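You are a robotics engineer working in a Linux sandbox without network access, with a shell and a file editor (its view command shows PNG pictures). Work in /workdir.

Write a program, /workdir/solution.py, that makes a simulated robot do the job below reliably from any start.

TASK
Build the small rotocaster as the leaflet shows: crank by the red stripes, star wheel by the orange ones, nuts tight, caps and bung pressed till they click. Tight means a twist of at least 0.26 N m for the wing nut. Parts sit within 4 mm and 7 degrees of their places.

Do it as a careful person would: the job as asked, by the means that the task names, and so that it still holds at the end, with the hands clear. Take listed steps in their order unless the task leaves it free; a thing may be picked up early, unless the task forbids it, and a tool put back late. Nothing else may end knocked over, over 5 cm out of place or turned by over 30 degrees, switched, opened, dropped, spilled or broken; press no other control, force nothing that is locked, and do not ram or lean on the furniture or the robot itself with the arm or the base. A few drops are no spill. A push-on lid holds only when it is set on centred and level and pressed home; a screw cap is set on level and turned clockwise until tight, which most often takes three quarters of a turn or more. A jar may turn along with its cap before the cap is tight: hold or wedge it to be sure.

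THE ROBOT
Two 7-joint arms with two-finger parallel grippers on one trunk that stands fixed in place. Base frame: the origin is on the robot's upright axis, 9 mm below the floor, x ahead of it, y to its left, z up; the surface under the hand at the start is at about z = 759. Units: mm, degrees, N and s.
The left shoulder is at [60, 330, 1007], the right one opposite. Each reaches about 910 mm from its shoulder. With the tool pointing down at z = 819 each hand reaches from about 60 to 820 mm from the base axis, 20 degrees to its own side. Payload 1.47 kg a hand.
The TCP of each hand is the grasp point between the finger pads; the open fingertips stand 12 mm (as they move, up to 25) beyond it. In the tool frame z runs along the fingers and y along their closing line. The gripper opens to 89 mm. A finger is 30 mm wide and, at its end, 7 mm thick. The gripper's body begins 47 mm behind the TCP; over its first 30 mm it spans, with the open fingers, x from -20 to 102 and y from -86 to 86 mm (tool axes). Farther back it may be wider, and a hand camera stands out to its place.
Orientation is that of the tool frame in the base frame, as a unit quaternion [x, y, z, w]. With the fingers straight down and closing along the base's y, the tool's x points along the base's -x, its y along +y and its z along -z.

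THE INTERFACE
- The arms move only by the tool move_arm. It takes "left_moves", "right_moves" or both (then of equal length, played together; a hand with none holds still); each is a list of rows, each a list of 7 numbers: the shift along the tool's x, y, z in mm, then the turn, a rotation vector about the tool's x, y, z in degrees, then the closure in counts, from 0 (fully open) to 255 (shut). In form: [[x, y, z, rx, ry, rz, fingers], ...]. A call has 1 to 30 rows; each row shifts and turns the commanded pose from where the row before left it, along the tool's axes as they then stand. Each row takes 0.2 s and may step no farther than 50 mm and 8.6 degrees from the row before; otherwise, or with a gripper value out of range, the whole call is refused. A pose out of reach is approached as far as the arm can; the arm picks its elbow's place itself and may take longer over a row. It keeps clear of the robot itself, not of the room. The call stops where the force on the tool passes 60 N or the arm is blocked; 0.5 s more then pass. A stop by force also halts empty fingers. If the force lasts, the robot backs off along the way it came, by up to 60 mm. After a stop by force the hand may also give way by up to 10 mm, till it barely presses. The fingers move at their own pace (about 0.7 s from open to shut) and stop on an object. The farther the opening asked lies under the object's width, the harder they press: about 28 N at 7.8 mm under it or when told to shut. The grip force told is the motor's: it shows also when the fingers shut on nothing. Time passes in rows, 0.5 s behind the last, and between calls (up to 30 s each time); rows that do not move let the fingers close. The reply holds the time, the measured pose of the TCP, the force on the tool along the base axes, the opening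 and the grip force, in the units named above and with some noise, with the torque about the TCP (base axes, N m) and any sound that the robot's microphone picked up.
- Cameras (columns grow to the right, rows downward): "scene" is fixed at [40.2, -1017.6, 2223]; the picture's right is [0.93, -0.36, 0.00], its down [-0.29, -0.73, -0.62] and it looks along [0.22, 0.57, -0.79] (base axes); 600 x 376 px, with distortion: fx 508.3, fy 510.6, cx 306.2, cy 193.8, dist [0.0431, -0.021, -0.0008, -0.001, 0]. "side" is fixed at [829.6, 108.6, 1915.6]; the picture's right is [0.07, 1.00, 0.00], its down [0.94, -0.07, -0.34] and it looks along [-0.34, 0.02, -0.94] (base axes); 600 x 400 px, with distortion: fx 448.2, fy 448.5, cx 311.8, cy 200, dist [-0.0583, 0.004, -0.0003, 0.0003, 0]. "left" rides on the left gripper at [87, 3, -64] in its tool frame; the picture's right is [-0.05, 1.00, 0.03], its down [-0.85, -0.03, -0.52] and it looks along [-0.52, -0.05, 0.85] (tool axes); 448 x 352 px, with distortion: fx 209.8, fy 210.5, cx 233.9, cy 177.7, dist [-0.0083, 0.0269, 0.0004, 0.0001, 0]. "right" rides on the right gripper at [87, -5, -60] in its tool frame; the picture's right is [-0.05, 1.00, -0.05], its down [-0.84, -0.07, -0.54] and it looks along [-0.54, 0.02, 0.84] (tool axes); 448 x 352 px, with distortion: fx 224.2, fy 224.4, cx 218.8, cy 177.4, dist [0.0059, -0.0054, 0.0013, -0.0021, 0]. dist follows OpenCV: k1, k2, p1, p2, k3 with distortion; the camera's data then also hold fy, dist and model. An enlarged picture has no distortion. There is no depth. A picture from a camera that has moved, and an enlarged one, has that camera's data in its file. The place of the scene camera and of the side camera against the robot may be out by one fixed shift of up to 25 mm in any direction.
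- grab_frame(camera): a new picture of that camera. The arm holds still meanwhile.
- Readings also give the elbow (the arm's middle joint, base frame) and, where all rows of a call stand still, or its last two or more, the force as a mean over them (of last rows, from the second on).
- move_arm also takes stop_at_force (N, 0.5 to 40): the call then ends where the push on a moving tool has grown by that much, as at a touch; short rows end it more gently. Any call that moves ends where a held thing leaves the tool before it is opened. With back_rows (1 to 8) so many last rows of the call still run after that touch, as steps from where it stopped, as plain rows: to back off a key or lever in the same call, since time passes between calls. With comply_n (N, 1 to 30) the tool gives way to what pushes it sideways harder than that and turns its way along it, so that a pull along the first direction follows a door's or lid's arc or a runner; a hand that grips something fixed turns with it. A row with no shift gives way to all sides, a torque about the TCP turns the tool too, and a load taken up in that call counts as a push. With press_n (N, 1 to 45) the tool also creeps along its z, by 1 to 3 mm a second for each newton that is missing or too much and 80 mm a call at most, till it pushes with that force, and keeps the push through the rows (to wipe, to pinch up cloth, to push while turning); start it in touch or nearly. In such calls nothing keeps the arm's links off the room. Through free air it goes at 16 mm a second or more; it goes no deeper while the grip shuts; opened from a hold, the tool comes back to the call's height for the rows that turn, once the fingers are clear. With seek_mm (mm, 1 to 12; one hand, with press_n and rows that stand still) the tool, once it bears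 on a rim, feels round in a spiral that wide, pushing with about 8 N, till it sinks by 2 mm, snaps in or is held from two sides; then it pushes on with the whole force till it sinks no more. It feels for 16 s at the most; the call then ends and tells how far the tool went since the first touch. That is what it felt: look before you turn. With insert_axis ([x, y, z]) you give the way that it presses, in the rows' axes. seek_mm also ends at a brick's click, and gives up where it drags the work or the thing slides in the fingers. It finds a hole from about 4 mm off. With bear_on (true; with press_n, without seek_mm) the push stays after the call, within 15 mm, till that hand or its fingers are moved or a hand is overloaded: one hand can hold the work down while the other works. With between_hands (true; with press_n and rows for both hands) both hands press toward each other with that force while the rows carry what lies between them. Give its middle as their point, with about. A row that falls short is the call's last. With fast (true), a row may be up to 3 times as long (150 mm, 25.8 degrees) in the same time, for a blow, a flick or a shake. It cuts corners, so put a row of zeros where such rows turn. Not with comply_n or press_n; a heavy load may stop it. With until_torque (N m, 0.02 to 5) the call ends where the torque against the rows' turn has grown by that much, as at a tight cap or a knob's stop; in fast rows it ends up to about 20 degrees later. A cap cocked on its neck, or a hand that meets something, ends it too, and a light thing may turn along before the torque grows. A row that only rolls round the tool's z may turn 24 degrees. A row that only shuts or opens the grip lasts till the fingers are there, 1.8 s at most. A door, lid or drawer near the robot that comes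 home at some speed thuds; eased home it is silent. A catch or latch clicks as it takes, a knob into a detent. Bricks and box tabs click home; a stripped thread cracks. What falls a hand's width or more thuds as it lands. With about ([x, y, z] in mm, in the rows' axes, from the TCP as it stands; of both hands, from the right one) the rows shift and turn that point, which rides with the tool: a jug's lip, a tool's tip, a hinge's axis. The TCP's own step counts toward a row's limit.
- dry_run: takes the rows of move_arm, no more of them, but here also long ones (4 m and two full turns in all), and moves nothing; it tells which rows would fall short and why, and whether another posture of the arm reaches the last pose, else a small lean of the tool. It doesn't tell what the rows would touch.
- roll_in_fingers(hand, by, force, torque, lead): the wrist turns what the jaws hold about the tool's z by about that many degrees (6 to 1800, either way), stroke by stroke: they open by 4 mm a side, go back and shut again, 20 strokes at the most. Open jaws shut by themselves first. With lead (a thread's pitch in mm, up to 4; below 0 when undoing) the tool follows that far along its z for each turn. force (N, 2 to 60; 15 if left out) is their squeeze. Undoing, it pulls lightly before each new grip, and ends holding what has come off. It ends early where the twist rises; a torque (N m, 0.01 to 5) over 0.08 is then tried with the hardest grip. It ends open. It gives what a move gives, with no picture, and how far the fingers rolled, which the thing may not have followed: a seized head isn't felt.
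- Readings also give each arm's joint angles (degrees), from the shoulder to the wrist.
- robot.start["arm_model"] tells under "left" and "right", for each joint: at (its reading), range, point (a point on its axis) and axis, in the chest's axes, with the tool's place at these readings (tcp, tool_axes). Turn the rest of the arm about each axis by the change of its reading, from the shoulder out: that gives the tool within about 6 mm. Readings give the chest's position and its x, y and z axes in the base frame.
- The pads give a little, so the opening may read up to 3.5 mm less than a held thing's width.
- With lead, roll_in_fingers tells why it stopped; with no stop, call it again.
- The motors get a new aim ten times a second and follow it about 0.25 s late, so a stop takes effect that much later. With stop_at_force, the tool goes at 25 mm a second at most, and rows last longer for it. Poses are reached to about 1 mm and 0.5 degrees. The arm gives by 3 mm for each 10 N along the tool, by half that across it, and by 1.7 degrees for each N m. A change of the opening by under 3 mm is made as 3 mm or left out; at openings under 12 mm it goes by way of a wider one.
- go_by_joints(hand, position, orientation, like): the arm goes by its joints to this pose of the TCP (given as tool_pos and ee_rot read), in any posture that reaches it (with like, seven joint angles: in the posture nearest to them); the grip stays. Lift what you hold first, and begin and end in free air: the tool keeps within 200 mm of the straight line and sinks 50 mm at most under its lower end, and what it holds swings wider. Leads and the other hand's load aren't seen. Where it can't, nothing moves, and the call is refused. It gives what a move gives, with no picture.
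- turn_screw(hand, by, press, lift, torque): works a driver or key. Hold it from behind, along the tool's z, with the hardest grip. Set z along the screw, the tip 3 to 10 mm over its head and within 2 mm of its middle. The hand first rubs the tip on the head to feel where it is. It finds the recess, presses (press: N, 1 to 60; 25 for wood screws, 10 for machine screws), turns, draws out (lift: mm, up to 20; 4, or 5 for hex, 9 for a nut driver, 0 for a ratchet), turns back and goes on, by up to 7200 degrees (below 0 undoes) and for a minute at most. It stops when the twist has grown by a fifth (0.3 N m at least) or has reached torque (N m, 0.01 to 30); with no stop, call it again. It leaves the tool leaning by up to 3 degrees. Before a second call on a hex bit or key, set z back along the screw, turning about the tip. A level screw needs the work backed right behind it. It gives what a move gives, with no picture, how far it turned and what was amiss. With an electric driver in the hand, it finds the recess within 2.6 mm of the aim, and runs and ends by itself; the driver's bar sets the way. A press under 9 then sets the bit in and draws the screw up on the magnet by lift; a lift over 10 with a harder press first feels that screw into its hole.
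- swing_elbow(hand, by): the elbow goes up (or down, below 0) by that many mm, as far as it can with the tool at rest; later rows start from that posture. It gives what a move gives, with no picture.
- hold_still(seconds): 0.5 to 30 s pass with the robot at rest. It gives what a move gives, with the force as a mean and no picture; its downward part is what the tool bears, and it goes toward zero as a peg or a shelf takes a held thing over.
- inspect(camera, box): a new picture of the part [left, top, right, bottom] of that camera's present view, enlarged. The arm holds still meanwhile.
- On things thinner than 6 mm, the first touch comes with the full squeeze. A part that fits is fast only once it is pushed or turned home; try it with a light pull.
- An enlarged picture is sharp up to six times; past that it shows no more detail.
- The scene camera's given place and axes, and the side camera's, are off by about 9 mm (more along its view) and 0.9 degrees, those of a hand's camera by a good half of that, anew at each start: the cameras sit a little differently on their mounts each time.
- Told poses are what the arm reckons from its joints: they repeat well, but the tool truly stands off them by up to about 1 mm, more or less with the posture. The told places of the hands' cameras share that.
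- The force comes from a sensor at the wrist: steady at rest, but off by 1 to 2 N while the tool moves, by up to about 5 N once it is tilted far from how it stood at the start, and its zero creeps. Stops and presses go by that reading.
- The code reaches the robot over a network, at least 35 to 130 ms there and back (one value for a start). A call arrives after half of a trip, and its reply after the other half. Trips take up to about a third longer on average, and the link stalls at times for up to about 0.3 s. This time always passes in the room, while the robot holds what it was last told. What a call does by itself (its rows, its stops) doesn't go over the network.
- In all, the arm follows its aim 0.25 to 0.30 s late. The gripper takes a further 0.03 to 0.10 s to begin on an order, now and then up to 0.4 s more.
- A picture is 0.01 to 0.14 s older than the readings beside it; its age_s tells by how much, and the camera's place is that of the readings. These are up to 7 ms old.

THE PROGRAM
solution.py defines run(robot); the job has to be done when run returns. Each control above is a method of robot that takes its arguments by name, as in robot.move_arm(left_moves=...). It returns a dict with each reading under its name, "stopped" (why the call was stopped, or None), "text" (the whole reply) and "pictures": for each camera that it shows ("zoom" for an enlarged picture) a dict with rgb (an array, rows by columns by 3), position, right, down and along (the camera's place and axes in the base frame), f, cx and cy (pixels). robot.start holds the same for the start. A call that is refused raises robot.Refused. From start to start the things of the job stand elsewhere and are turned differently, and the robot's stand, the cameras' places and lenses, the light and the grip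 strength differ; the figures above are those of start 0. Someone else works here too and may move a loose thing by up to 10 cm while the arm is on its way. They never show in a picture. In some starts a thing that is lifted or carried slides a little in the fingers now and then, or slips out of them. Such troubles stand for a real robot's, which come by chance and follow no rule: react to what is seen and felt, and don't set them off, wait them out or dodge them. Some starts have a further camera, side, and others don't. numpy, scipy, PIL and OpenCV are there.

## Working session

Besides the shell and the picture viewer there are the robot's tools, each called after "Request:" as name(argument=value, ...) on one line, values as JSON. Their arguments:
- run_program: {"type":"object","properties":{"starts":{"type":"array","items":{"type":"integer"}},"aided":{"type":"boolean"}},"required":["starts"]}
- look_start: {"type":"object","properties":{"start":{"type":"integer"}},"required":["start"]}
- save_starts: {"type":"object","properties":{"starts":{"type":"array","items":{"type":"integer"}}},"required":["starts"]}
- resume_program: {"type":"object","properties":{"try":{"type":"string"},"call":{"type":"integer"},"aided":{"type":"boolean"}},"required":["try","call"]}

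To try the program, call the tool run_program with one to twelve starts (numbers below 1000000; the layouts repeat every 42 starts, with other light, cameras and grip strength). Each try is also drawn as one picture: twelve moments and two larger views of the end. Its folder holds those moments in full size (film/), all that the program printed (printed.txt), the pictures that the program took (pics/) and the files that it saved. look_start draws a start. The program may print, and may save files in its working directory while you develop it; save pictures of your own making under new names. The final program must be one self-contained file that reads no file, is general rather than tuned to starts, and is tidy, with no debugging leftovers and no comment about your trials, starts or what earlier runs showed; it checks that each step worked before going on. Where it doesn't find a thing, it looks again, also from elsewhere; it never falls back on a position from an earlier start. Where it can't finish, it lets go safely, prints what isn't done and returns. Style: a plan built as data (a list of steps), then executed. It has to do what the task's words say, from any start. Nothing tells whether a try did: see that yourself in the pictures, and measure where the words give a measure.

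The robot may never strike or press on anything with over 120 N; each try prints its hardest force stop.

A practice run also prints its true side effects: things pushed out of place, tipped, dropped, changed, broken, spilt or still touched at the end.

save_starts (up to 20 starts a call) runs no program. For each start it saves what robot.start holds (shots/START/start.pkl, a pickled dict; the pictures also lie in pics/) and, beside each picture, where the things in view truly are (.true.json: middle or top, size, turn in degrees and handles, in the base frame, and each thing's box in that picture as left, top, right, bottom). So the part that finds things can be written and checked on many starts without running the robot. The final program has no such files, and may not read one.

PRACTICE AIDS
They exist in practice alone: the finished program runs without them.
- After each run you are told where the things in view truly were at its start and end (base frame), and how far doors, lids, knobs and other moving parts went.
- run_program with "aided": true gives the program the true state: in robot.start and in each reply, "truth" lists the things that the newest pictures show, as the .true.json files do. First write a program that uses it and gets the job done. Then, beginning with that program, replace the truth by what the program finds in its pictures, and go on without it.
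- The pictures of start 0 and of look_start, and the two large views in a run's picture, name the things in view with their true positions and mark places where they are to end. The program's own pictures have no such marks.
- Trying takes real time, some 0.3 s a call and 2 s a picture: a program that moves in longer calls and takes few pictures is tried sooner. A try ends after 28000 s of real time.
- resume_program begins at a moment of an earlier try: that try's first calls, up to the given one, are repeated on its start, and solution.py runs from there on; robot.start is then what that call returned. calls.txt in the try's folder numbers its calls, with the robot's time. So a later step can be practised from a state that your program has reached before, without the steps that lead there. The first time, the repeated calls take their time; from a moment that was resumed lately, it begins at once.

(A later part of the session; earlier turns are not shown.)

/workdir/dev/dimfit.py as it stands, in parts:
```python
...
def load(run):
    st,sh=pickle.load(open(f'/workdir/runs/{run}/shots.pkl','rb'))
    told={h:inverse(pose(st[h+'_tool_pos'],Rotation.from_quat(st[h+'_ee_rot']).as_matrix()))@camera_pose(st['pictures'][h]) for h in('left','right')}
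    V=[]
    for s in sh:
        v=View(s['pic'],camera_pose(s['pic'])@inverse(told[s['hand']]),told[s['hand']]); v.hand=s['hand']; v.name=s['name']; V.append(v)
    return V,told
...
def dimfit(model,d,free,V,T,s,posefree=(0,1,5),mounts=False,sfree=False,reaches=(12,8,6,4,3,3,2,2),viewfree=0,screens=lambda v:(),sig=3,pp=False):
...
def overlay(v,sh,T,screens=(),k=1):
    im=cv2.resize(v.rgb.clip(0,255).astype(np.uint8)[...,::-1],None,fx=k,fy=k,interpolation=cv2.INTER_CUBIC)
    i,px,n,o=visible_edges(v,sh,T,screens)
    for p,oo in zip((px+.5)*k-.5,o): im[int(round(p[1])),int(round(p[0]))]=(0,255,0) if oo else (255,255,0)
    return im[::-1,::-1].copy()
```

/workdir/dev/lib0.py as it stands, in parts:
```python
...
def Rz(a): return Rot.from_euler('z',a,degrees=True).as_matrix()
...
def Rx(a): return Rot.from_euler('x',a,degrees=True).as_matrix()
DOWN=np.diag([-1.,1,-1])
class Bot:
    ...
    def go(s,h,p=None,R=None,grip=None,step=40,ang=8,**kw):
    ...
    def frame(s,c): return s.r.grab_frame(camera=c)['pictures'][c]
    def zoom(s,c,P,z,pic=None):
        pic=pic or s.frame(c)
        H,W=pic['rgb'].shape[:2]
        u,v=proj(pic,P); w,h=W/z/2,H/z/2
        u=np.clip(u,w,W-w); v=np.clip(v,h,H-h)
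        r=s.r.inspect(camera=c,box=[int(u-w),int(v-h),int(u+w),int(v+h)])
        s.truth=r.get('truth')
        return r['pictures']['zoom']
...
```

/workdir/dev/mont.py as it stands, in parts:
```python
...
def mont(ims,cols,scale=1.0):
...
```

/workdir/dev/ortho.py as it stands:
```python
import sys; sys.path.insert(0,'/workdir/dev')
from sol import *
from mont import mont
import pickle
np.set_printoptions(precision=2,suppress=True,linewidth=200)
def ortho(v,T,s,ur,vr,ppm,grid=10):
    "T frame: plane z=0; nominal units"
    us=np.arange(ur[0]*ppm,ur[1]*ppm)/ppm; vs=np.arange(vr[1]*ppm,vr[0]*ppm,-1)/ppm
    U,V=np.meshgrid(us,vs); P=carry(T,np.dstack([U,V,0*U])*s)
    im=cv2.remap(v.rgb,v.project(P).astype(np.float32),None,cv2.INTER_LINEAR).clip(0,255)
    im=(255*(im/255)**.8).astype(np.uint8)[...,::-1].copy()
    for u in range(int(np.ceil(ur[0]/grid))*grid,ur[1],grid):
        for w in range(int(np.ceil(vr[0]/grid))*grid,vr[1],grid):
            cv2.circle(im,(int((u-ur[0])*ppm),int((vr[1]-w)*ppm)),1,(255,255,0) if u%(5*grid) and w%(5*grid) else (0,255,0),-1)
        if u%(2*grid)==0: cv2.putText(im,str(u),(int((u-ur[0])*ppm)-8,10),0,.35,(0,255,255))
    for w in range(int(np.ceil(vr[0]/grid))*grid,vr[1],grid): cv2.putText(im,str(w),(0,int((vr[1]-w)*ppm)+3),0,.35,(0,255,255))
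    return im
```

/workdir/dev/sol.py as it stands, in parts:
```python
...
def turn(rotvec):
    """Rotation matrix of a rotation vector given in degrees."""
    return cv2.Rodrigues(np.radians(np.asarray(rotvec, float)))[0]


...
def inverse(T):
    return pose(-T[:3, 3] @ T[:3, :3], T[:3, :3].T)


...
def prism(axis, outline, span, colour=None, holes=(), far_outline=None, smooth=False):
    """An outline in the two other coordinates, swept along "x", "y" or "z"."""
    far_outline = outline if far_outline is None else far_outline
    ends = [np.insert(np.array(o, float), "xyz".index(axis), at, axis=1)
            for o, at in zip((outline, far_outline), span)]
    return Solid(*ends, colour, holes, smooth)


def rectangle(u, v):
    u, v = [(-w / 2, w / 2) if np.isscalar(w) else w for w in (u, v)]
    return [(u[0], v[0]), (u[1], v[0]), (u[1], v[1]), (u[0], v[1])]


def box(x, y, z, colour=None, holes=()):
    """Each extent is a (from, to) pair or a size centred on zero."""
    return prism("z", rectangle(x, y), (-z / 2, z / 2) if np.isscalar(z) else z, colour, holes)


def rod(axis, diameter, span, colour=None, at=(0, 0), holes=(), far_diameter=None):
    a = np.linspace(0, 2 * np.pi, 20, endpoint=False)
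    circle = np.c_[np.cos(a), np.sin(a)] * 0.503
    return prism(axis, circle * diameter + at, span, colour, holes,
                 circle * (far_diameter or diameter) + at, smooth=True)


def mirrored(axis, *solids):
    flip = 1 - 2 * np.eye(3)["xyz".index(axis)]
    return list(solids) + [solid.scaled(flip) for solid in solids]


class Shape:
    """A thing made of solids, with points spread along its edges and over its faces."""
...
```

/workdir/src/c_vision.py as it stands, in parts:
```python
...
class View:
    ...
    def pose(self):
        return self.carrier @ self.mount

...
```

View /tmp/m.png

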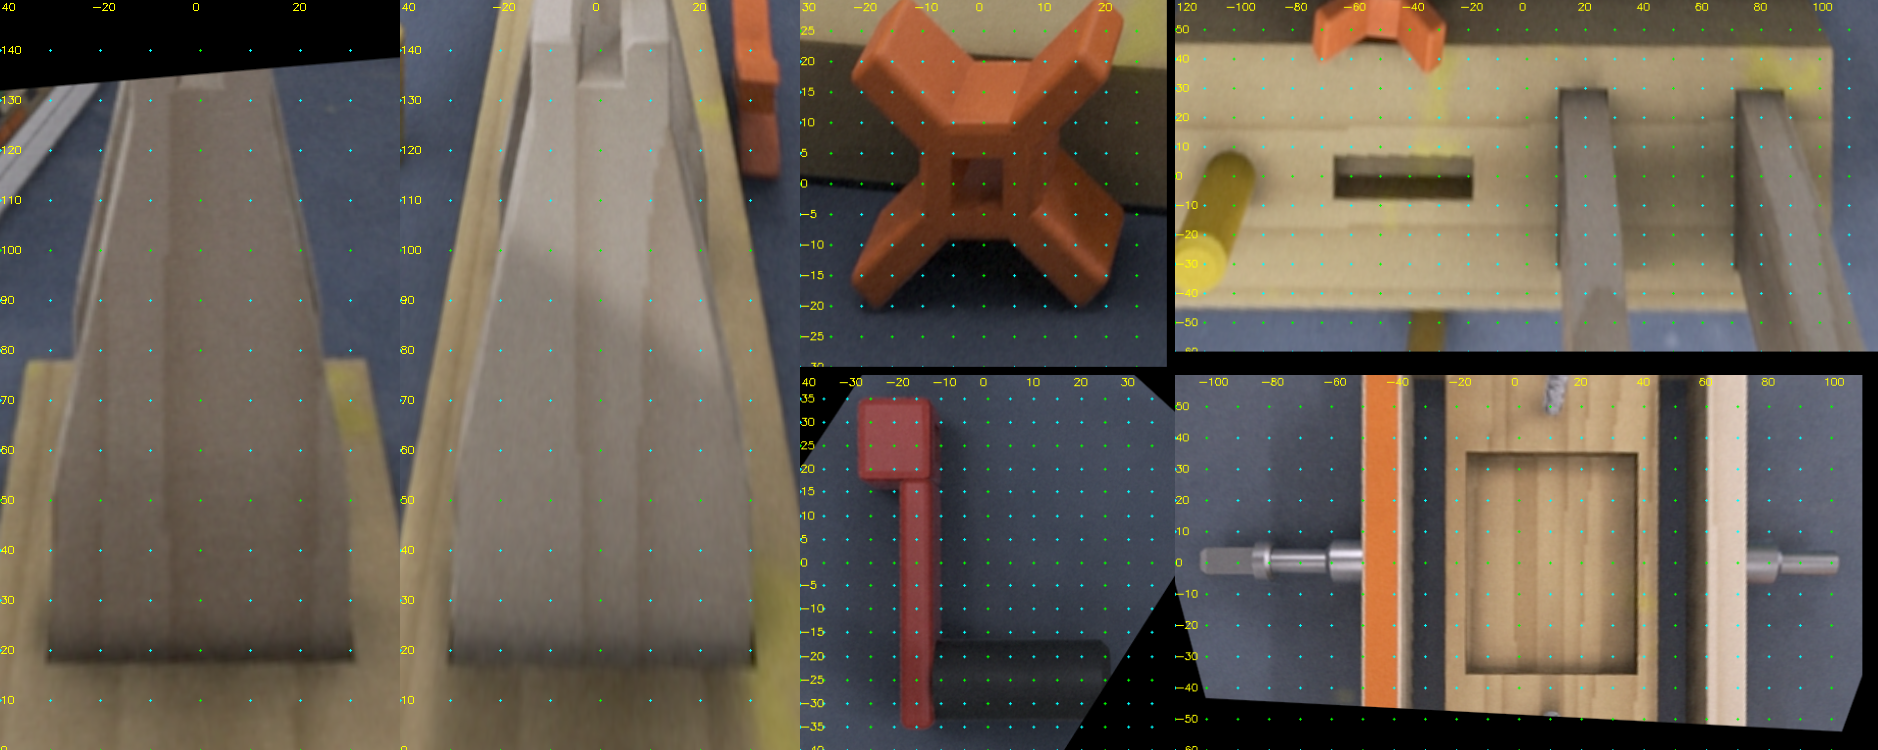

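```bash
cd /workdir/dev && cat > fit_parts.py <<'E'
from dimfit import *
V,told=load('005_start0'); m=pickle.load(open('mount0.pkl','rb'))
for v in V: v.mount=m[v.hand]
s=.9317; z=759.3; ims=[]
def do(name,model,d,T,views,show,fixed='',reaches=(12,8,6,4,3,3,2,2),**k):
    print('--',name); W=[V[i] for i in views]
    d,T,_=dimfit(model,d,[x for x in d if x not in fixed.split()],W,T,s,reaches=reaches,viewfree=.15,**k)
    sh=Shape(model(NS(**d)),s); ims.extend(overlay(V[i],sh,T) for i in show); return sh,T
def outer(d):
    return [*mirrored('x',box((d.x0,d.x1),d.W,(0,d.H))),*mirrored('y',box(2*d.x0,(d.y0,d.y1),(0,d.h)),*mirrored('x',prism('y',[(d.b0,d.h),(d.b1,d.h),(d.b1,d.bz),(d.b0+2,d.bz),(d.b0,d.bz-2)],(d.by0,d.by1)))),
      *mirrored('x',rod('x',d.cd,(d.x1,d.c1),at=(0,d.az))),rod('x',d.ad,(-d.e0,-d.c1),at=(0,d.az)),rod('x',d.ad,(d.c1,d.k0),at=(0,d.az)),rod('x',d.kd,(d.k0,d.k1),at=(0,d.az)),box((d.k1,d.e1),d.sq,(d.az-d.sq/2,d.az+d.sq/2)),box((d.r0,d.r1),d.rl,(d.H,d.H+.2))]
do('outer',outer,dict(x0=100,x1=114,W=170,H=28,y0=71,y1=85,h=10,b0=4.5,b1=14,bz=19,by0=71,by1=85,cd=14,c1=121,az=14,ad=8,e0=141,k0=139,k1=143,kd=11,e1=161,sq=8,r0=101,r1=113,rl=166),pose([644,541,z],turn(Z*58))@pose([-10,0,0]),[19,20,21,22,23,24,25,26,27,28,30],[22,24,27])
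def inner(d):
    return [*mirrored('x',box((d.x0,d.x1),d.W,(0,d.h))),*mirrored('y',box(2*d.x0,(d.y0,d.y1),(0,d.H))),box(2*d.x0,d.pw,(0,d.ph),holes=[box(d.ml,d.mw,(4,d.ph))]),*mirrored('x',rod('z',d.sd,(d.ph,d.sz),at=(d.sx,0))),
      *mirrored('y',rod('y',d.cd,(d.y1,d.c1),at=(0,d.az))),rod('y',d.ad,(d.c1,d.e0),at=(0,d.az)),rod('y',d.ad,(-d.k0,-d.c1),at=(0,d.az)),rod('y',d.kd,(-d.k1,-d.k0),at=(0,d.az)),box(d.sq,(-d.e1,-d.k1),(d.az-d.sq/2,d.az+d.sq/2)),box(d.rl,(-d.r1,-d.r0),(d.H,d.H+.2))]
do('inner',inner,dict(x0=63,x1=75,W=116,h=14,H=26,y0=46,y1=58,pw=68,ph=14,ml=71,mw=55,sd=6,sz=68,sx=50,cd=13,c1=69,az=15,ad=8,e0=88,k0=87,k1=91,kd=11,e1=108,sq=8,r0=47,r1=57,rl=122),pose([340,314,z],turn(Z*-84))@pose([0,10,0]),range(14,19),[14,16,17])
def upright(d):
    return [prism('y',[(-d.a,10),(d.a,10),(d.a,d.z1),(d.b,d.z2),(-d.b,d.z2),(-d.a,d.z1)],(-d.t,d.t)),box(2*d.b,2*d.t,(d.z2,d.z3)),*mirrored('x',prism('y',[(d.n,d.z3),(d.b,d.z3),(d.b,d.H),(d.n+2,d.H),(d.n,d.H-2)],(-d.t,d.t)))]
def rack(d):
    return [box(d.L,d.W,(0,d.H),holes=[box((d.s0,d.s1),d.sw,(18,d.H))]),rod('z',d.bd,(d.H,d.bz),at=(d.bx,0)),rod('z',d.bd,(d.bz,d.bz2),at=(d.bx,0),far_diameter=d.bd2)]
du=dict(a=30,b=14,z1=40,z2=122,z3=133,H=142,n=4.5,t=7.5); U=Shape(upright(NS(**du)),s); T1=pose([715,-181,z+8*s],turn(Z*174));T2=pose([709,-237,z+8*s],turn(Z*174))
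R=do('rack',rack,dict(L=230,W=90,H=26,s0=-55,s1=-7,sw=15,bd=18,bz=52,bz2=54,bd2=14,bx=-92),pose([706,-266,z],turn(Z*84)),[38,39,40,41,43],[41,43],screens=lambda v:[(U,T1),(U,T2)],reaches=(20,16,12,8,6,4,3,2))
_,T=do('upright',upright,du,T1,[39,40,41,42],[42],screens=lambda v:[(U,T2),R]); print((inverse(R[1])@T)[:3,3]/s)
_,T=do('upright',upright,du,T2,[38,39,40,41,42],[],screens=lambda v:[(U,T1),R]); print((inverse(R[1])@T)[:3,3]/s)
def star(d):
    arm=np.array(rectangle((8,d.L),d.w))@turn(Z*45)[:2,:2]
    return [box(d.h,d.t,d.h,holes=[prism('y',rectangle(d.q,d.q),(-d.t/2,d.t/2))]),*mirrored('x',*mirrored('z',prism('y',arm,(-d.t/2,d.t/2))))]
do('star',star,dict(L=27,w=8,h=18,t=14,q=8.6),pose([648,-293,779.5],turn(Z*78)),[44,45,46,41,38],[44],posefree=(0,1,2,5),screens=lambda v:[R])
def crank(d):
    return [box((0,d.t),d.h,d.h,holes=[prism('x',rectangle(d.q,d.q),(0,d.t))]),box((d.a0,d.a1),(-d.L,-d.h/2),d.ah),rod('x',d.hd,(d.a1,d.e),at=(-d.r,0))]
do('crank',crank,dict(t=16,h=18,q=8.6,a0=9,a1=16,L=62,ah=18,hd=18,e=53,r=53),pose([611,-45,z+9*s],turn(Z*119))@pose([-27*s,26.5*s,0]),[47,48,49],[47],posefree=range(6))
def lower(d): return [box(d.L,d.W,(0,d.H),holes=[rod('z',d.hd,(8,d.H))]),*mirrored('x',*mirrored('y',rod('z',d.d0,(d.H,d.z),at=(d.x,d.y),far_diameter=d.d1)))]
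do('lower',lower,dict(L=70,W=54,H=22,hd=36,d0=9,d1=5,z=27,x=28,y=19),pose([496,-390,z],turn(Z*-109)),[50,51,52],[50])
do('upper',lambda d:[box(d.L,d.W,(0,d.H),holes=[rod('z',d.hd,(8,d.H))])],dict(L=70,W=54,H=22,hd=13),pose([368,-430,z],turn(Z*12)),[53,54,55],[])
do('batten',lambda d:[box(d.L,d.W,(0,d.H),holes=[rod('z',d.hd,(0,d.H)),*mirrored('x',rod('z',d.sd,(0,d.H),at=(d.sx,0)))])],dict(L=128,W=32,H=10,hd=22,sd=7,sx=50),pose([496,-263,z],turn(Z*114)),[56,57,58],[])
do('cap',lambda d:[box(d.L,d.W,(d.z,d.H)),*mirrored('x',box((d.i,d.L/2),d.W,(0,d.z)))],dict(L=39,W=14,H=20,z=8,i=14.5),pose([602,-143,z+7*s],turn(Z*155)@turn(X*90))@pose([0,0,-10*s]),[59,60,61],[60])
do('peg',lambda d:[rod('z',d.D,(0,d.z)),rod('z',d.D,(d.z,d.H),far_diameter=d.d)],dict(D=14,z=46,H=47,d=12),pose([780,-297,z]),[38,40,41],[],posefree=(0,1),screens=lambda v:[R],reaches=(6,4,3,2))
do('rest',lambda d:[box(d.L,d.W,(0,d.H))],dict(L=80,W=36,H=119),pose([454,519,z],turn(Z*126)),[31,19,29],[],reaches=(6,4,3,2))
for i,zz in((63,10),): ims.append(ortho(V[i],pose([565,-262,z+zz]),1,(-22,22),(-22,22),8,5))
cv2.imwrite('/tmp/m.png',mont(ims,4))
E
python3 fit_parts.py
```

```text
-- outer
med res 0.34 n 3047 s 0.9317 T [639.42 531.8  759.3 ] [ 0.    0.   58.41]
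x0=99.32, x1=113.31, W=169.81, H=26.83, y0=71.38, y1=85.02, h=13.43, b0=4.61, b1=13.66, bz=22.47, by0=71.40, by1=85.06, cd=12.15, c1=119.57, az=16.59, ad=5.30, e0=141.00?, k0=140.06, k1=142.76, kd=8.47, e1=160.96, sq=7.51, r0=101.13, r1=114.10, rl=169.89?
view offs rms [0.08 0.06 0.05] 0.14615367318358496
-- inner
med res 0.26 n 2467 s 0.9317 T [349.57 314.9  759.3 ] [  0.     0.   -84.11]
x0=63.55, x1=75.01, W=115.94, h=13.52, H=25.15, y0=46.56, y1=58.22, pw=67.79, ph=13.46, ml=71.13, mw=55.47, sd=5.85, sz=68.00?, sx=50.42, cd=13.78, c1=68.21, az=17.51, ad=7.71, e0=87.83, k0=87.80, k1=87.87, kd=9.31?, e1=107.20, sq=8.03, r0=46.13, r1=58.18, rl=119.67?
view offs rms [0.12 0.05 0.07] 0.16515919825003428
-- rack
med res 0.22 n 824 s 0.9317 T [ 705.6  -265.25  759.3 ] [ 0.    0.   83.71]
L=229.68, W=89.50, H=26.72, s0=-55.29, s1=-7.03, sw=15.31, bd=17.78, bz=54.45, bz2=54.00?, bd2=14.00?, bx=-90.23
view offs rms [0.08 0.03 0.01] 0.12559401461561273
-- upright
med res 0.52 n 472 s 0.9317 T [ 715.53 -181.58  766.75] [  0.     0.   174.25]
a=30.71, b=13.84, z1=40.47?, z2=120.62?, z3=132.47, H=141.56, n=5.27, t=7.62
view offs rms [0.04 0.01 0.01] 0.05916041938340844
[90.43 -0.76  8.  ]
-- upright
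med res 0.31 n 491 s 0.9317 T [ 708.74 -237.31  766.75] [  0.     0.   172.91]
a=30.85, b=13.82, z1=46.43?, z2=126.28?, z3=132.12, H=143.08, n=4.23, t=7.21
view offs rms [0.02 0.02 0.01] 0.03659646492169353
[30.17 -0.07  8.  ]
-- star
med res 0.41 n 1101 s 0.9317 T [ 647.3  -293.68  780.14] [ 0.    0.   77.87]
L=26.80, w=5.26, h=17.87, t=13.84, q=8.47
view offs rms [0.01 0.03 0.01] 0.046196163761415894
-- crank
med res 0.45 n 580 s 0.9317 T [601.84 -79.12 767.9 ] [  1.51  -0.19 118.89]
t=15.14, h=17.43, q=8.27, a0=9.01, a1=15.15, L=61.28, ah=17.45, hd=17.72, e=52.17, r=51.76
view offs rms [0.04 0.05 0.05] 0.06311490742699917
-- lower
med res 0.41 n 793 s 0.9317 T [ 495.65 -389.4   759.3 ] [  -0.    -0.  -109.5]
L=69.29, W=53.34, H=21.59, hd=34.80, d0=8.86, d1=5.09, z=27.00, x=27.09, y=19.07
view offs rms [0.11 0.01 0.02] 0.1462650293174828
-- upper
med res 0.23 n 526 s 0.9317 T [ 367.47 -430.61  759.3 ] [ 0.    0.   11.49]
L=69.66, W=53.19, H=21.36, hd=13.04
view offs rms [0.05 0.06 0.04] 0.09400923172256934
-- batten
med res 0.26 n 547 s 0.9317 T [ 495.83 -263.4   759.3 ] [  0.     0.   114.06]
L=127.76, W=31.54, H=10.16, hd=20.79, sd=7.01, sx=50.30
view offs rms [0.05 0.01 0.  ] 0.07156815942520593
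-- cap
med res 0.33 n 508 s 0.9317 T [ 598.59 -151.39  765.82] [ 25.34 113.32 113.32]
L=37.79, W=14.53, H=19.63, z=8.17, i=14.95
view offs rms [0.06 0.09 0.04] 0.1254638443983575
-- peg
med res 0.09 n 412 s 0.9317 T [ 779.1  -297.32  759.3 ] [0. 0. 0.]
D=13.83, z=46.40?, H=46.85, d=13.02
view offs rms [0.01 0.01 0.01] 0.018719976783326056
-- rest
med res 0.24 n 284 s 0.9317 T [454.2  518.76 759.3 ] [  0.     0.   125.94]
L=79.19, W=33.84, H=118.58
view offs rms [0.   0.02 0.01] 0.020378475759366375
```

View /tmp/m.png

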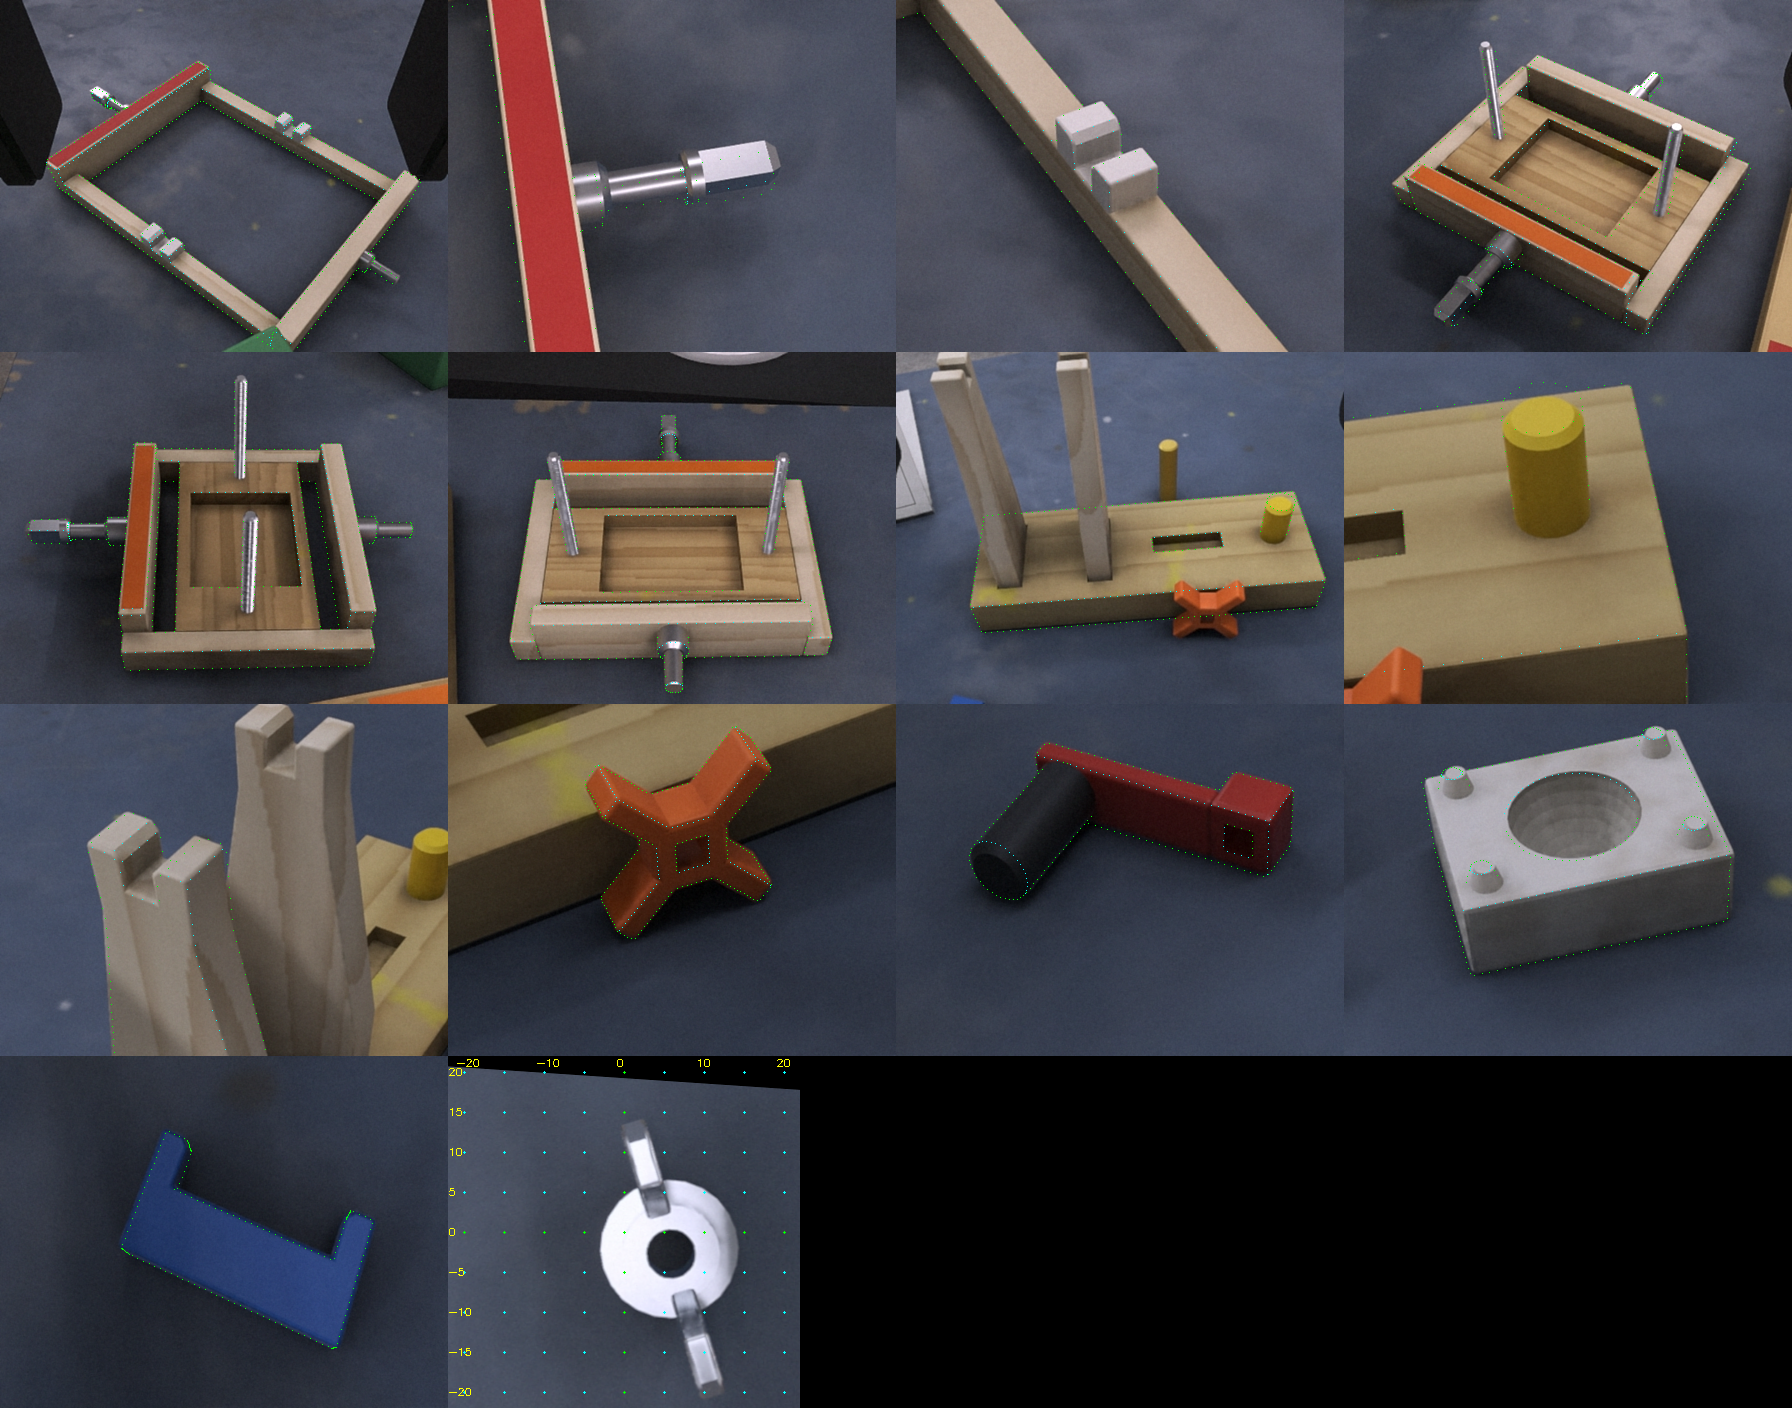

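```bash
cd /workdir/dev && python3 - <<'E'
t=open('fit_parts.py').read()
t=t[:t.index("def upright")]
t=t.replace("h=10,b0=4.5,b1=14,bz=19","h=14,b0=4.5,b1=14,bz=23").replace("az=14,","az=18,").replace("az=15,","az=18,").replace("e1=161","e1=159.5").replace("[22,24,27])","[24,26],reaches=(5,4,3,2,2),sig=.5)").replace("[14,16,17])","[16],reaches=(3,2,2),sig=.5)").replace("pose([644,541,z],turn(Z*58))@pose([-10,0,0])","pose([639.3,531.6,z],turn(Z*58.4))").replace("pose([340,314,z],turn(Z*-84))@pose([0,10,0])","pose([349.6,314.9,z],turn(Z*-84.1))")
t+='''
do('bung',lambda d:[rod('z',d.D,(d.z0,d.z)),rod('z',d.D,(d.z,d.H),far_diameter=d.d)],dict(D=18,z0=27,z=49,H=51,d=14),pose([705.6,-265.25,z],turn(Z*83.71))@pose([-90*s,0,0]),[38,41,42,43],[43],posefree=(0,1),reaches=(6,4,3,2))
T=pose([570.7,-264.3,z],turn(Z*105))
for i in (62,56): ims.append(ortho(V[i],T@pose(R=turn(X*90)),s,(-22,22),(-6,29),10,5))
def nut(d): return [rod('z',d.F,(0,d.f)),rod('z',d.D,(d.f,d.H),holes=[rod('z',d.b,(d.f,d.H))]),*mirrored('x',prism('y',[(5,d.z0),(d.x1,d.z1),(d.x2,d.z2),(d.x3,d.z3),(d.x4,d.z3),(5,d.z5)],(-d.t,d.t)))]
do('nut',nut,dict(F=18,f=1.6,D=12,H=11,b=6.4,z0=3,x1=15,z1=9,x2=18,z2=17,x3=16,z3=21,x4=10,z5=11,t=1.5),T,[56,57,62,63,64],[62,64],reaches=(6,4,3,2),sig=1)
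cv2.imwrite('/tmp/m.png',mont(ims,4))
'''
open('tmp.py','w').write(t)
E
python3 tmp.py
```

```text
-- outer
med res 0.31 n 3047 s 0.9317 T [639.41 531.79 759.3 ] [ 0.    0.   58.39]
x0=99.67, x1=113.27, W=170.02, H=27.41, y0=71.37, y1=85.01, h=13.48, b0=4.58, b1=13.70, bz=22.56, by0=71.37, by1=85.04, cd=13.78, c1=120.59, az=17.55, ad=7.65, e0=141.05, k0=139.09, k1=143.12, kd=11.24, e1=159.59, sq=8.08, r0=100.44, r1=113.30, rl=166.00
view offs rms [0.07 0.08 0.05] 0.17811301435336768
-- inner
med res 0.26 n 2603 s 0.9317 T [349.59 314.89 759.3 ] [  0.     0.   -84.12]
x0=63.45, x1=75.01, W=115.95, h=13.53, H=25.33, y0=46.35, y1=58.18, pw=67.79, ph=13.50, ml=71.01, mw=55.40, sd=5.95, sz=68.00?, sx=50.31, cd=13.10, c1=68.28, az=17.98, ad=8.07, e0=87.82, k0=87.13, k1=90.93, kd=10.96, e1=108.14, sq=7.98, r0=47.52, r1=58.09, rl=122.03?
view offs rms [0.11 0.05 0.07] 0.14638478446877726
-- bung
med res 0.36 n 411 s 0.9317 T [ 696.69 -348.89  759.3 ] [ 0.    0.   83.71]
D=17.81, z0=25.95, z=49.95, H=52.14, d=13.97
view offs rms [0.03 0.01 0.04] 0.061175974712729515
-- nut
med res 0.73 n 854 s 0.9317 T [ 570.71 -264.45  759.3 ] [  0.     0.   105.48]
F=18.92, f=2.55, D=12.91, H=10.62, b=6.35, z0=2.77?, x1=15.41?, z1=8.61?, x2=18.35, z2=17.96, x3=15.86, z3=21.30, x4=10.24, z5=10.66?, t=1.46
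view offs rms [0.01 0.05 0.03] 0.07996943365335284
```

View /tmp/m.png

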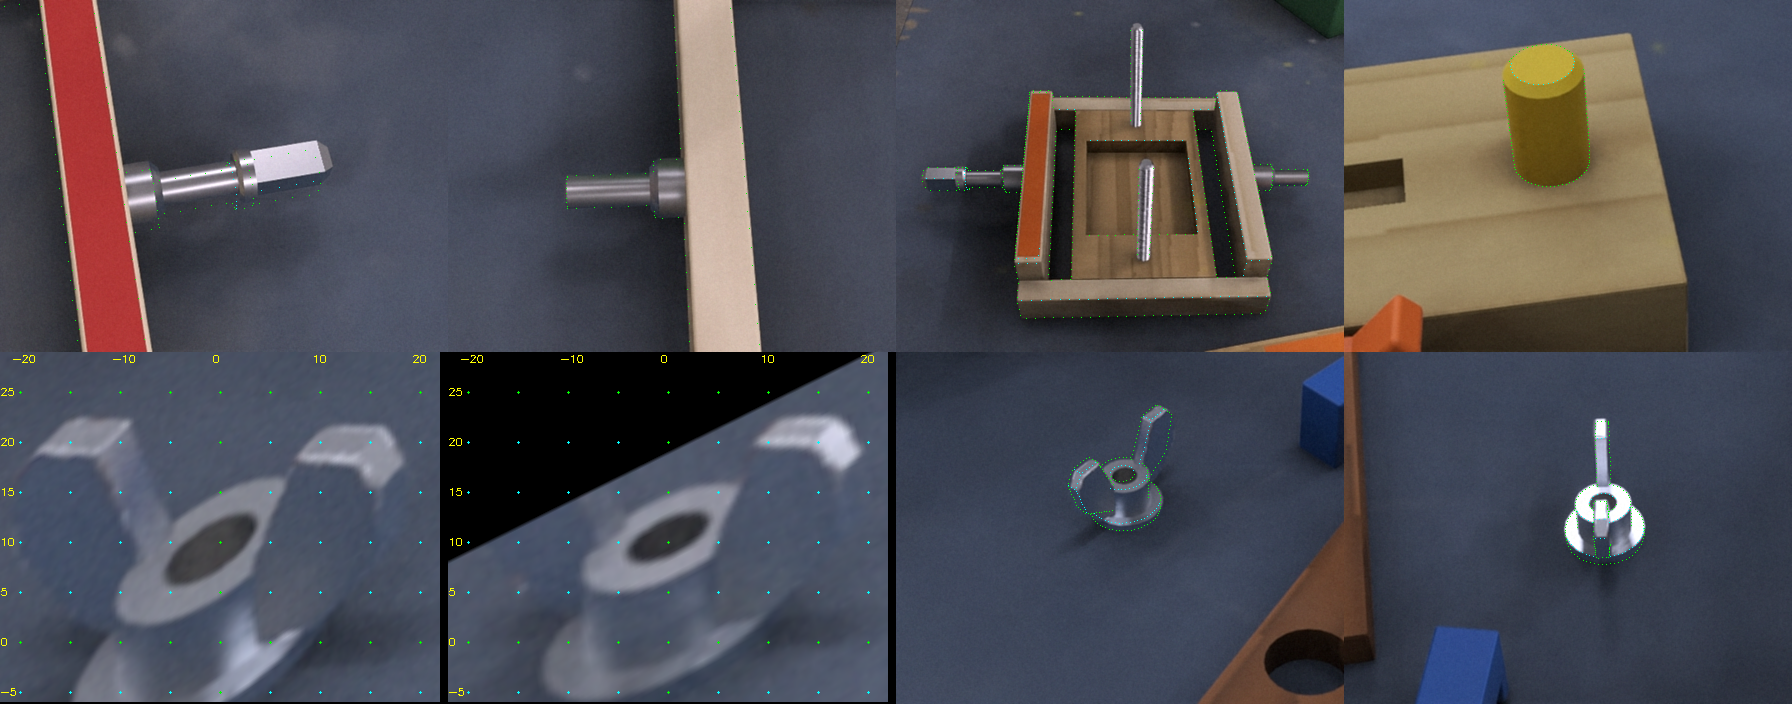

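```bash
cd /workdir && cat dev/lib0.py > solution.py; cat >> solution.py <<'E'
def run(robot):
    b=Bot(robot); shots=[]
    def toolR(psi): return Rz(psi-180)@DOWN
    def show(tag,h='right'):
        r=b.last; print(tag,r['clock'],r[h+'_tool_pos'],r[h+'_contact_force'],r[h+'_finger_gap'],r['stopped'],[ (k,v) for k,v in r.items() if k not in robot.start and 'joints allow' not in k])
    def rows(rs,h='right',**k): b.last=robot.move_arm(**{h+'_moves':[list(r)+[0]*(6-len(r))+[b.grip[h]] for r in rs]},**k)
    b.go('right',[400,-350,1000],toolR(90))
    b.go('left',[400,200,1050],toolR(-60)); b.go('left',[400,100,1050],toolR(90)); b.go('left',[400,-100,960],Rx(-55)@toolR(90)); rows([[0]]*3,'left')
    def shot(name,P,z):
        rows([[0]]*2); shots.append(dict(name=name,hand='left',pic=b.zoom('left',P,z),tool=b.pose('right'),gap=b.last['right_finger_gap']))
    for g in(0,128,255):
        b.go('right',grip=g); shot('front',[400,-350,1030],2.2)
    shot('front',[400,-350,1090],1.2)
    b.go('right',[400,-350,1000],toolR(0)); shot('side',[430,-350,1030],2.4); shot('side',[400,-350,1110],1.2)
    pickle.dump((robot.start,shots),open('shots.pkl','wb'))
    b.go('left',[400,300,1050],toolR(90))
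    b.go('right',[320,-290,800],toolR(0)); show('hover')
    for i in range(3): rows([[0]]); show('still')
    for d in(.2,.2,-.2,-.2,1,-1): rows([[d],[0]]); show(f'x{d}')
    for g in(255,210,170,128,64,0):
        b.go('right',[320,-290,792],toolR(0),grip=g); rows([[0]]*4); b.frame('right')
        rows([[0,0,1]]*30,stop_at_force=4); show(f'touch{g}')
        b.last=robot.hold_still(seconds=.5); show('hold')
    rows([[0]]*3); show('still')
    for i in range(2): rows([[0,0,1],[0],[0]]); show('1mm')
    rows([[0]]*3); show('still')
    rows([[0]]*10,press_n=15); show('press')
    rows([[0]]*3); show('still')
    rows([[0,0,-10],[0],[0]]); show('up10')
    rows([[0,0,5]]*6,stop_at_force=5); show('fast touch')
    b.go('right',[320,-290,1000]); show('up')
    b.last=robot.go_by_joints(hand='right',position=[500,-200,1000],orientation=list(Rot.from_matrix(toolR(130)).as_quat()),like=[15,0,0,100,0,80,-110]); show('joints'); print(b.last['right_joint angles'])
    b.last=robot.swing_elbow(hand='right',by=-50); show('elbow'); print(b.last['right_joint angles'],b.last['right_elbow'])
    b.last=robot.swing_elbow(hand='right',by=200); show('elbow'); print(b.last['right_joint angles'],b.last['right_elbow'])
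E
```

```text
(no output)
```

Request:
run_program(starts=[0], aided=true)

```text
start 0: the program ran to its end; ended at 104 s after 80 calls; force stops 0; side effects: none; picture: runs/006_start0/film.png
truly, at the start (base frame, mm): caster base board middle [487.0, 142.0, 779.0], turned -163.0 degrees; upright middle [715.0, -181.0, 833.0], turned 174.0 degrees; frame rest middle [454.0, 519.0, 815.0], turned 126.0 degrees; upright middle [709.0, -237.0, 833.0], turned 174.0 degrees; frame rest middle [395.0, 604.0, 815.0], turned -104.0 degrees; striker peg middle [780.0, -297.0, 781.0], turned -173.0 degrees; outer frame middle [644.0, 541.0, 772.0], turned 58.0 degrees; inner frame middle [340.0, 314.0, 791.0], turned -84.0 degrees; star wheel middle [648.0, -293.0, 779.0], turned 78.0 degrees; crank middle [611.0, -45.0, 768.0], turned 119.0 degrees; lower mould half middle [496.0, -390.0, 772.0], turned -109.0 degrees; upper mould half middle [368.0, -430.0, 770.0], turned 12.0 degrees; clamp batten middle [496.0, -263.0, 764.0], turned 114.0 degrees; blue bearing cap middle [560.0, -330.0, 769.0], turned -82.0 degrees; blue bearing cap middle [602.0, -143.0, 766.0], turned 155.0 degrees; black bearing cap middle [647.0, -409.0, 766.0], turned -29.0 degrees
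truly, at the end (base frame, mm): caster base board middle [487.0, 142.0, 779.0], turned -163.0 degrees; upright middle [715.0, -181.0, 833.0], turned 174.0 degrees; frame rest middle [454.0, 519.0, 815.0], turned 126.0 degrees; upright middle [709.0, -237.0, 833.0], turned 174.0 degrees; frame rest middle [395.0, 604.0, 815.0], turned -104.0 degrees; striker peg middle [780.0, -297.0, 781.0], turned -173.0 degrees; outer frame middle [644.0, 541.0, 772.0], turned 58.0 degrees; inner frame middle [340.0, 314.0, 791.0], turned -84.0 degrees; star wheel middle [648.0, -293.0, 779.0], turned 78.0 degrees; crank middle [611.0, -45.0, 768.0], turned 119.0 degrees; lower mould half middle [496.0, -390.0, 772.0], turned -109.0 degrees; upper mould half middle [368.0, -430.0, 770.0], turned 12.0 degrees; clamp batten middle [496.0, -263.0, 764.0], turned 114.0 degrees; blue bearing cap middle [560.0, -330.0, 769.0], turned -82.0 degrees; blue bearing cap middle [602.0, -143.0, 766.0], turned 155.0 degrees; black bearing cap middle [647.0, -409.0, 766.0], turned -29.0 degrees
[0.13, 0.25, 0.11])]
touch0 82.8 [320.5, -290.2, 771.4] [0.1, 0.2, 0.5] 88.8 stopped in row 23 (right hand): the force on the tool changed by as much as was asked; the commanded pose now lies on the row's line, as far along as the tool got [('stopped in row 23 (right hand)', "the force on the tool changed by as much as was asked; the commanded pose now lies on the row's line, as far along as the tool got")]
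hold 83.9 [320.5, -290.2, 771.5] [0.0, 0.5, 0.3] 88.8 None [('left_mean force', [0.11, 0.43, -0.06]), ('right_mean force', [-0.01, 0.39, 0.43])]
still 85.1 [320.5, -290.2, 771.5] [-0.1, 0.4, 0.5] 88.8 None [('left_mean force', [0.08, 0.44, -0.07]), ('right_mean force', [-0.04, 0.35, 0.41])]
1mm 86.3 [320.5, -290.2, 771.4] [-0.6, 0.0, 3.0] 88.8 None [('left_mean force', [0.07, 0.49, -0.04]), ('right_mean force', [-0.83, 0.15, 2.91])]
1mm 87.6 [320.5, -290.2, 771.4] [-2.2, 0.0, 6.3] 88.8 None [('left_mean force', [0.07, 0.44, -0.05]), ('right_mean force', [-2.15, -0.1, 6.11])]
still 88.8 [320.5, -290.2, 771.4] [-2.2, -0.1, 6.1] 88.8 None [('left_mean force', [0.11, 0.44, -0.07]), ('right_mean force', [-2.15, -0.1, 6.11])]
press 91.4 [320.5, -290.2, 771.3] [-5.9, -0.8, 15.3] 89.2 None [('left_mean force', [0.13, 0.46, -0.09]), ('right_mean force', [-5.57, -0.79, 14.81])]
still 92.7 [320.5, -290.2, 771.3] [-5.7, -0.8, 15.2] 89.2 None [('left_mean force', [0.11, 0.48, -0.09]), ('right_mean force', [-5.72, -0.79, 15.22])]
up10 93.9 [320.4, -290.3, 776.5] [0.0, 0.3, 0.1] 88.8 None [('left_mean force', [0.15, 0.53, -0.1]), ('right_mean force', [-0.07, 0.24, 0.01])]
fast touch 95.1 [320.8, -290.0, 771.3] [-0.4, 0.2, 1.1] 88.8 stopped in row 3 (right hand): the force on the tool changed by as much as was asked; the commanded pose now lies on the row's line, as far along as the tool got [('stopped in row 3 (right hand)', "the force on the tool changed by as much as was asked; the commanded pose now lies on the row's line, as far along as the tool got")]
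up 96.9 [319.7, -289.9, 999.9] [0.2, 0.2, -0.2] 88.8 None []
joints 100.1 [500.0, -199.5, 1000.2] [-0.3, 0.2, 0.0] 88.8 None []
[20.3, -3.0, -3.8, 114.8, -0.1, 68.5, -113.6]
elbow 102.5 [499.7, -199.2, 999.1] [0.1, 0.1, -0.1] 88.8 None []
[110.6, -35.5, -77.3, 112.8, -35.1, 78.6, -86.1] [165.1, -462.0, 1252.0]
elbow 103.7 [500.0, -199.8, 999.8] [-0.1, 0.5, 0.0] 88.8 None [('right hand out of reach, approached as far as the arm can', 'row 1')]
[92.9, -11.0, -71.9, 114.7, -11.1, 69.3, -104.8] [111.9, -366.9, 1297.9]
```

```bash
cd /workdir/dev; cat ../runs/006_start0/printed.txt | cut -c1-260; cat > tmp.py <<'E'
from dimfit import *
V,told=load('006_start0'); m=pickle.load(open('mount0.pkl','rb'))
st,sh=pickle.load(open(f'/workdir/runs/006_start0/shots.pkl','rb'))
ims=[]
for i,(v,s) in enumerate(zip(V,sh)):
    v.mount=m[v.hand]; T=pose(*s['tool'])
    F=T@(pose([12,0,0],np.array([Y,-Z,-X]).T) if s['name']=='front' else pose([0,0,0],np.array([X,-Z,Y]).T))
    big=i in(3,5)
    ims.append(ortho(v,F,1,(-170,170) if big else (-85,85) if i<4 else (-55,115),(-40,260) if big else (-35,115),1.6 if big else 3.2,20 if big else 10))
cv2.imwrite('/tmp/m.png',mont(ims,3))
E
python3 tmp.py
```

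```text
hover 32.9 [319.4, -290.5, 799.8] [0.2, 0.0, -0.2] 0.0 None []
still 33.7 [319.9, -291.1, 800.6] [0.3, 0.0, -0.2] 0.0 None [('left_mean force', [-0.07, 0.18, 0.15]), ('right_mean force', [0.22, 0.13, 0.0])]
still 34.5 [319.9, -291.1, 800.6] [0.1, 0.0, -0.1] 0.0 None [('left_mean force', [-0.09, 0.22, 0.15]), ('right_mean force', [0.18, 0.16, 0.01])]
still 35.3 [319.9, -291.1, 800.6] [0.2, 0.2, 0.0] 0.0 None [('left_mean force', [-0.05, 0.21, 0.14]), ('right_mean force', [0.17, 0.14, 0.02])]
x0.2 36.4 [319.9, -291.1, 800.6] [0.3, 0.2, -0.1] 0.0 None []
x0.2 37.4 [319.9, -291.1, 800.6] [0.0, 0.2, 0.1] 0.0 None []
x-0.2 38.4 [319.9, -291.1, 800.6] [0.2, 0.3, 0.0] 0.0 None []
x-0.2 39.5 [319.9, -291.1, 800.6] [0.1, 0.3, -0.1] 0.0 None []
x1 40.5 [321.5, -290.2, 800.6] [0.1, 0.0, -0.1] 0.0 None []
x-1 41.5 [319.9, -291.1, 800.3] [0.3, 0.4, 0.1] 0.0 None []
touch255 46.6 [320.4, -289.5, 783.5] [-0.4, -0.1, 1.1] 0.0 stopped in row 11 (right hand): the force on the tool changed by as much as was asked; the commanded pose now lies on the row's line, as far along as the tool got [('stopped in row 11 (right hand)', "t
hold 47.7 [320.4, -289.5, 783.5] [0.2, 0.1, 0.1] 0.0 None [('left_mean force', [-0.2, 0.34, 0.07]), ('right_mean force', [0.04, 0.19, 0.27])]
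touch210 52.6 [320.1, -290.3, 784.4] [-0.1, 0.2, 0.2] 16.1 stopped in row 9 (right hand): the force on the tool changed by as much as was asked; the commanded pose now lies on the row's line, as far along as the tool got [('stopped in row 9 (right hand)', "the
hold 53.7 [320.2, -290.3, 784.5] [0.1, 0.2, 0.0] 16.1 None [('left_mean force', [-0.15, 0.19, 0.02]), ('right_mean force', [0.13, 0.09, -0.02])]
touch170 59.3 [319.6, -289.7, 784.1] [-0.4, 0.0, 1.3] 30.0 stopped in row 11 (right hand): the force on the tool changed by as much as was asked; the commanded pose now lies on the row's line, as far along as the tool got [('stopped in row 11 (right hand)', "t
hold 60.4 [319.7, -289.7, 784.2] [0.1, 0.3, 0.3] 30.0 None [('left_mean force', [0.03, 0.35, -0.02]), ('right_mean force', [0.16, 0.23, 0.05])]
touch128 66.1 [319.8, -290.5, 782.9] [0.1, 0.3, 0.4] 43.9 stopped in row 11 (right hand): the force on the tool changed by as much as was asked; the commanded pose now lies on the row's line, as far along as the tool got [('stopped in row 11 (right hand)', "th
hold 67.2 [319.8, -290.5, 782.9] [0.2, 0.2, 0.2] 43.9 None [('left_mean force', [0.2, 0.27, -0.25]), ('right_mean force', [0.26, 0.17, 0.23])]
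touch64 73.7 [320.0, -289.4, 778.7] [0.1, 0.3, 0.2] 66.8 stopped in row 15 (right hand): the force on the tool changed by as much as was asked; the commanded pose now lies on the row's line, as far along as the tool got [('stopped in row 15 (right hand)', "the
hold 74.8 [320.0, -289.4, 778.7] [0.2, 0.3, 0.3] 66.8 None [('left_mean force', [-0.05, 0.24, -0.3]), ('right_mean force', [0.13, 0.25, 0.11])]
touch0 82.8 [320.5, -290.2, 771.4] [0.1, 0.2, 0.5] 88.8 stopped in row 23 (right hand): the force on the tool changed by as much as was asked; the commanded pose now lies on the row's line, as far along as the tool got [('stopped in row 23 (right hand)', "the 
hold 83.9 [320.5, -290.2, 771.5] [0.0, 0.5, 0.3] 88.8 None [('left_mean force', [0.11, 0.43, -0.06]), ('right_mean force', [-0.01, 0.39, 0.43])]
still 85.1 [320.5, -290.2, 771.5] [-0.1, 0.4, 0.5] 88.8 None [('left_mean force', [0.08, 0.44, -0.07]), ('right_mean force', [-0.04, 0.35, 0.41])]
1mm 86.3 [320.5, -290.2, 771.4] [-0.6, 0.0, 3.0] 88.8 None [('left_mean force', [0.07, 0.49, -0.04]), ('right_mean force', [-0.83, 0.15, 2.91])]
1mm 87.6 [320.5, -290.2, 771.4] [-2.2, 0.0, 6.3] 88.8 None [('left_mean force', [0.07, 0.44, -0.05]), ('right_mean force', [-2.15, -0.1, 6.11])]
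still 88.8 [320.5, -290.2, 771.4] [-2.2, -0.1, 6.1] 88.8 None [('left_mean force', [0.11, 0.44, -0.07]), ('right_mean force', [-2.15, -0.1, 6.11])]
press 91.4 [320.5, -290.2, 771.3] [-5.9, -0.8, 15.3] 89.2 None [('left_mean force', [0.13, 0.46, -0.09]), ('right_mean force', [-5.57, -0.79, 14.81])]
still 92.7 [320.5, -290.2, 771.3] [-5.7, -0.8, 15.2] 89.2 None [('left_mean force', [0.11, 0.48, -0.09]), ('right_mean force', [-5.72, -0.79, 15.22])]
up10 93.9 [320.4, -290.3, 776.5] [0.0, 0.3, 0.1] 88.8 None [('left_mean force', [0.15, 0.53, -0.1]), ('right_mean force', [-0.07, 0.24, 0.01])]
fast touch 95.1 [320.8, -290.0, 771.3] [-0.4, 0.2, 1.1] 88.8 stopped in row 3 (right hand): the force on the tool changed by as much as was asked; the commanded pose now lies on the row's line, as far along as the tool got [('stopped in row 3 (right hand)', "t
up 96.9 [319.7, -289.9, 999.9] [0.2, 0.2, -0.2] 88.8 None []
joints 100.1 [500.0, -199.5, 1000.2] [-0.3, 0.2, 0.0] 88.8 None []
[20.3, -3.0, -3.8, 114.8, -0.1, 68.5, -113.6]
elbow 102.5 [499.7, -199.2, 999.1] [0.1, 0.1, -0.1] 88.8 None []
[110.6, -35.5, -77.3, 112.8, -35.1, 78.6, -86.1] [165.1, -462.0, 1252.0]
elbow 103.7 [500.0, -199.8, 999.8] [-0.1, 0.5, 0.0] 88.8 None [('right hand out of reach, approached as far as the arm can', 'row 1')]
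[92.9, -11.0, -71.9, 114.7, -11.1, 69.3, -104.8] [111.9, -366.9, 1297.9]
```

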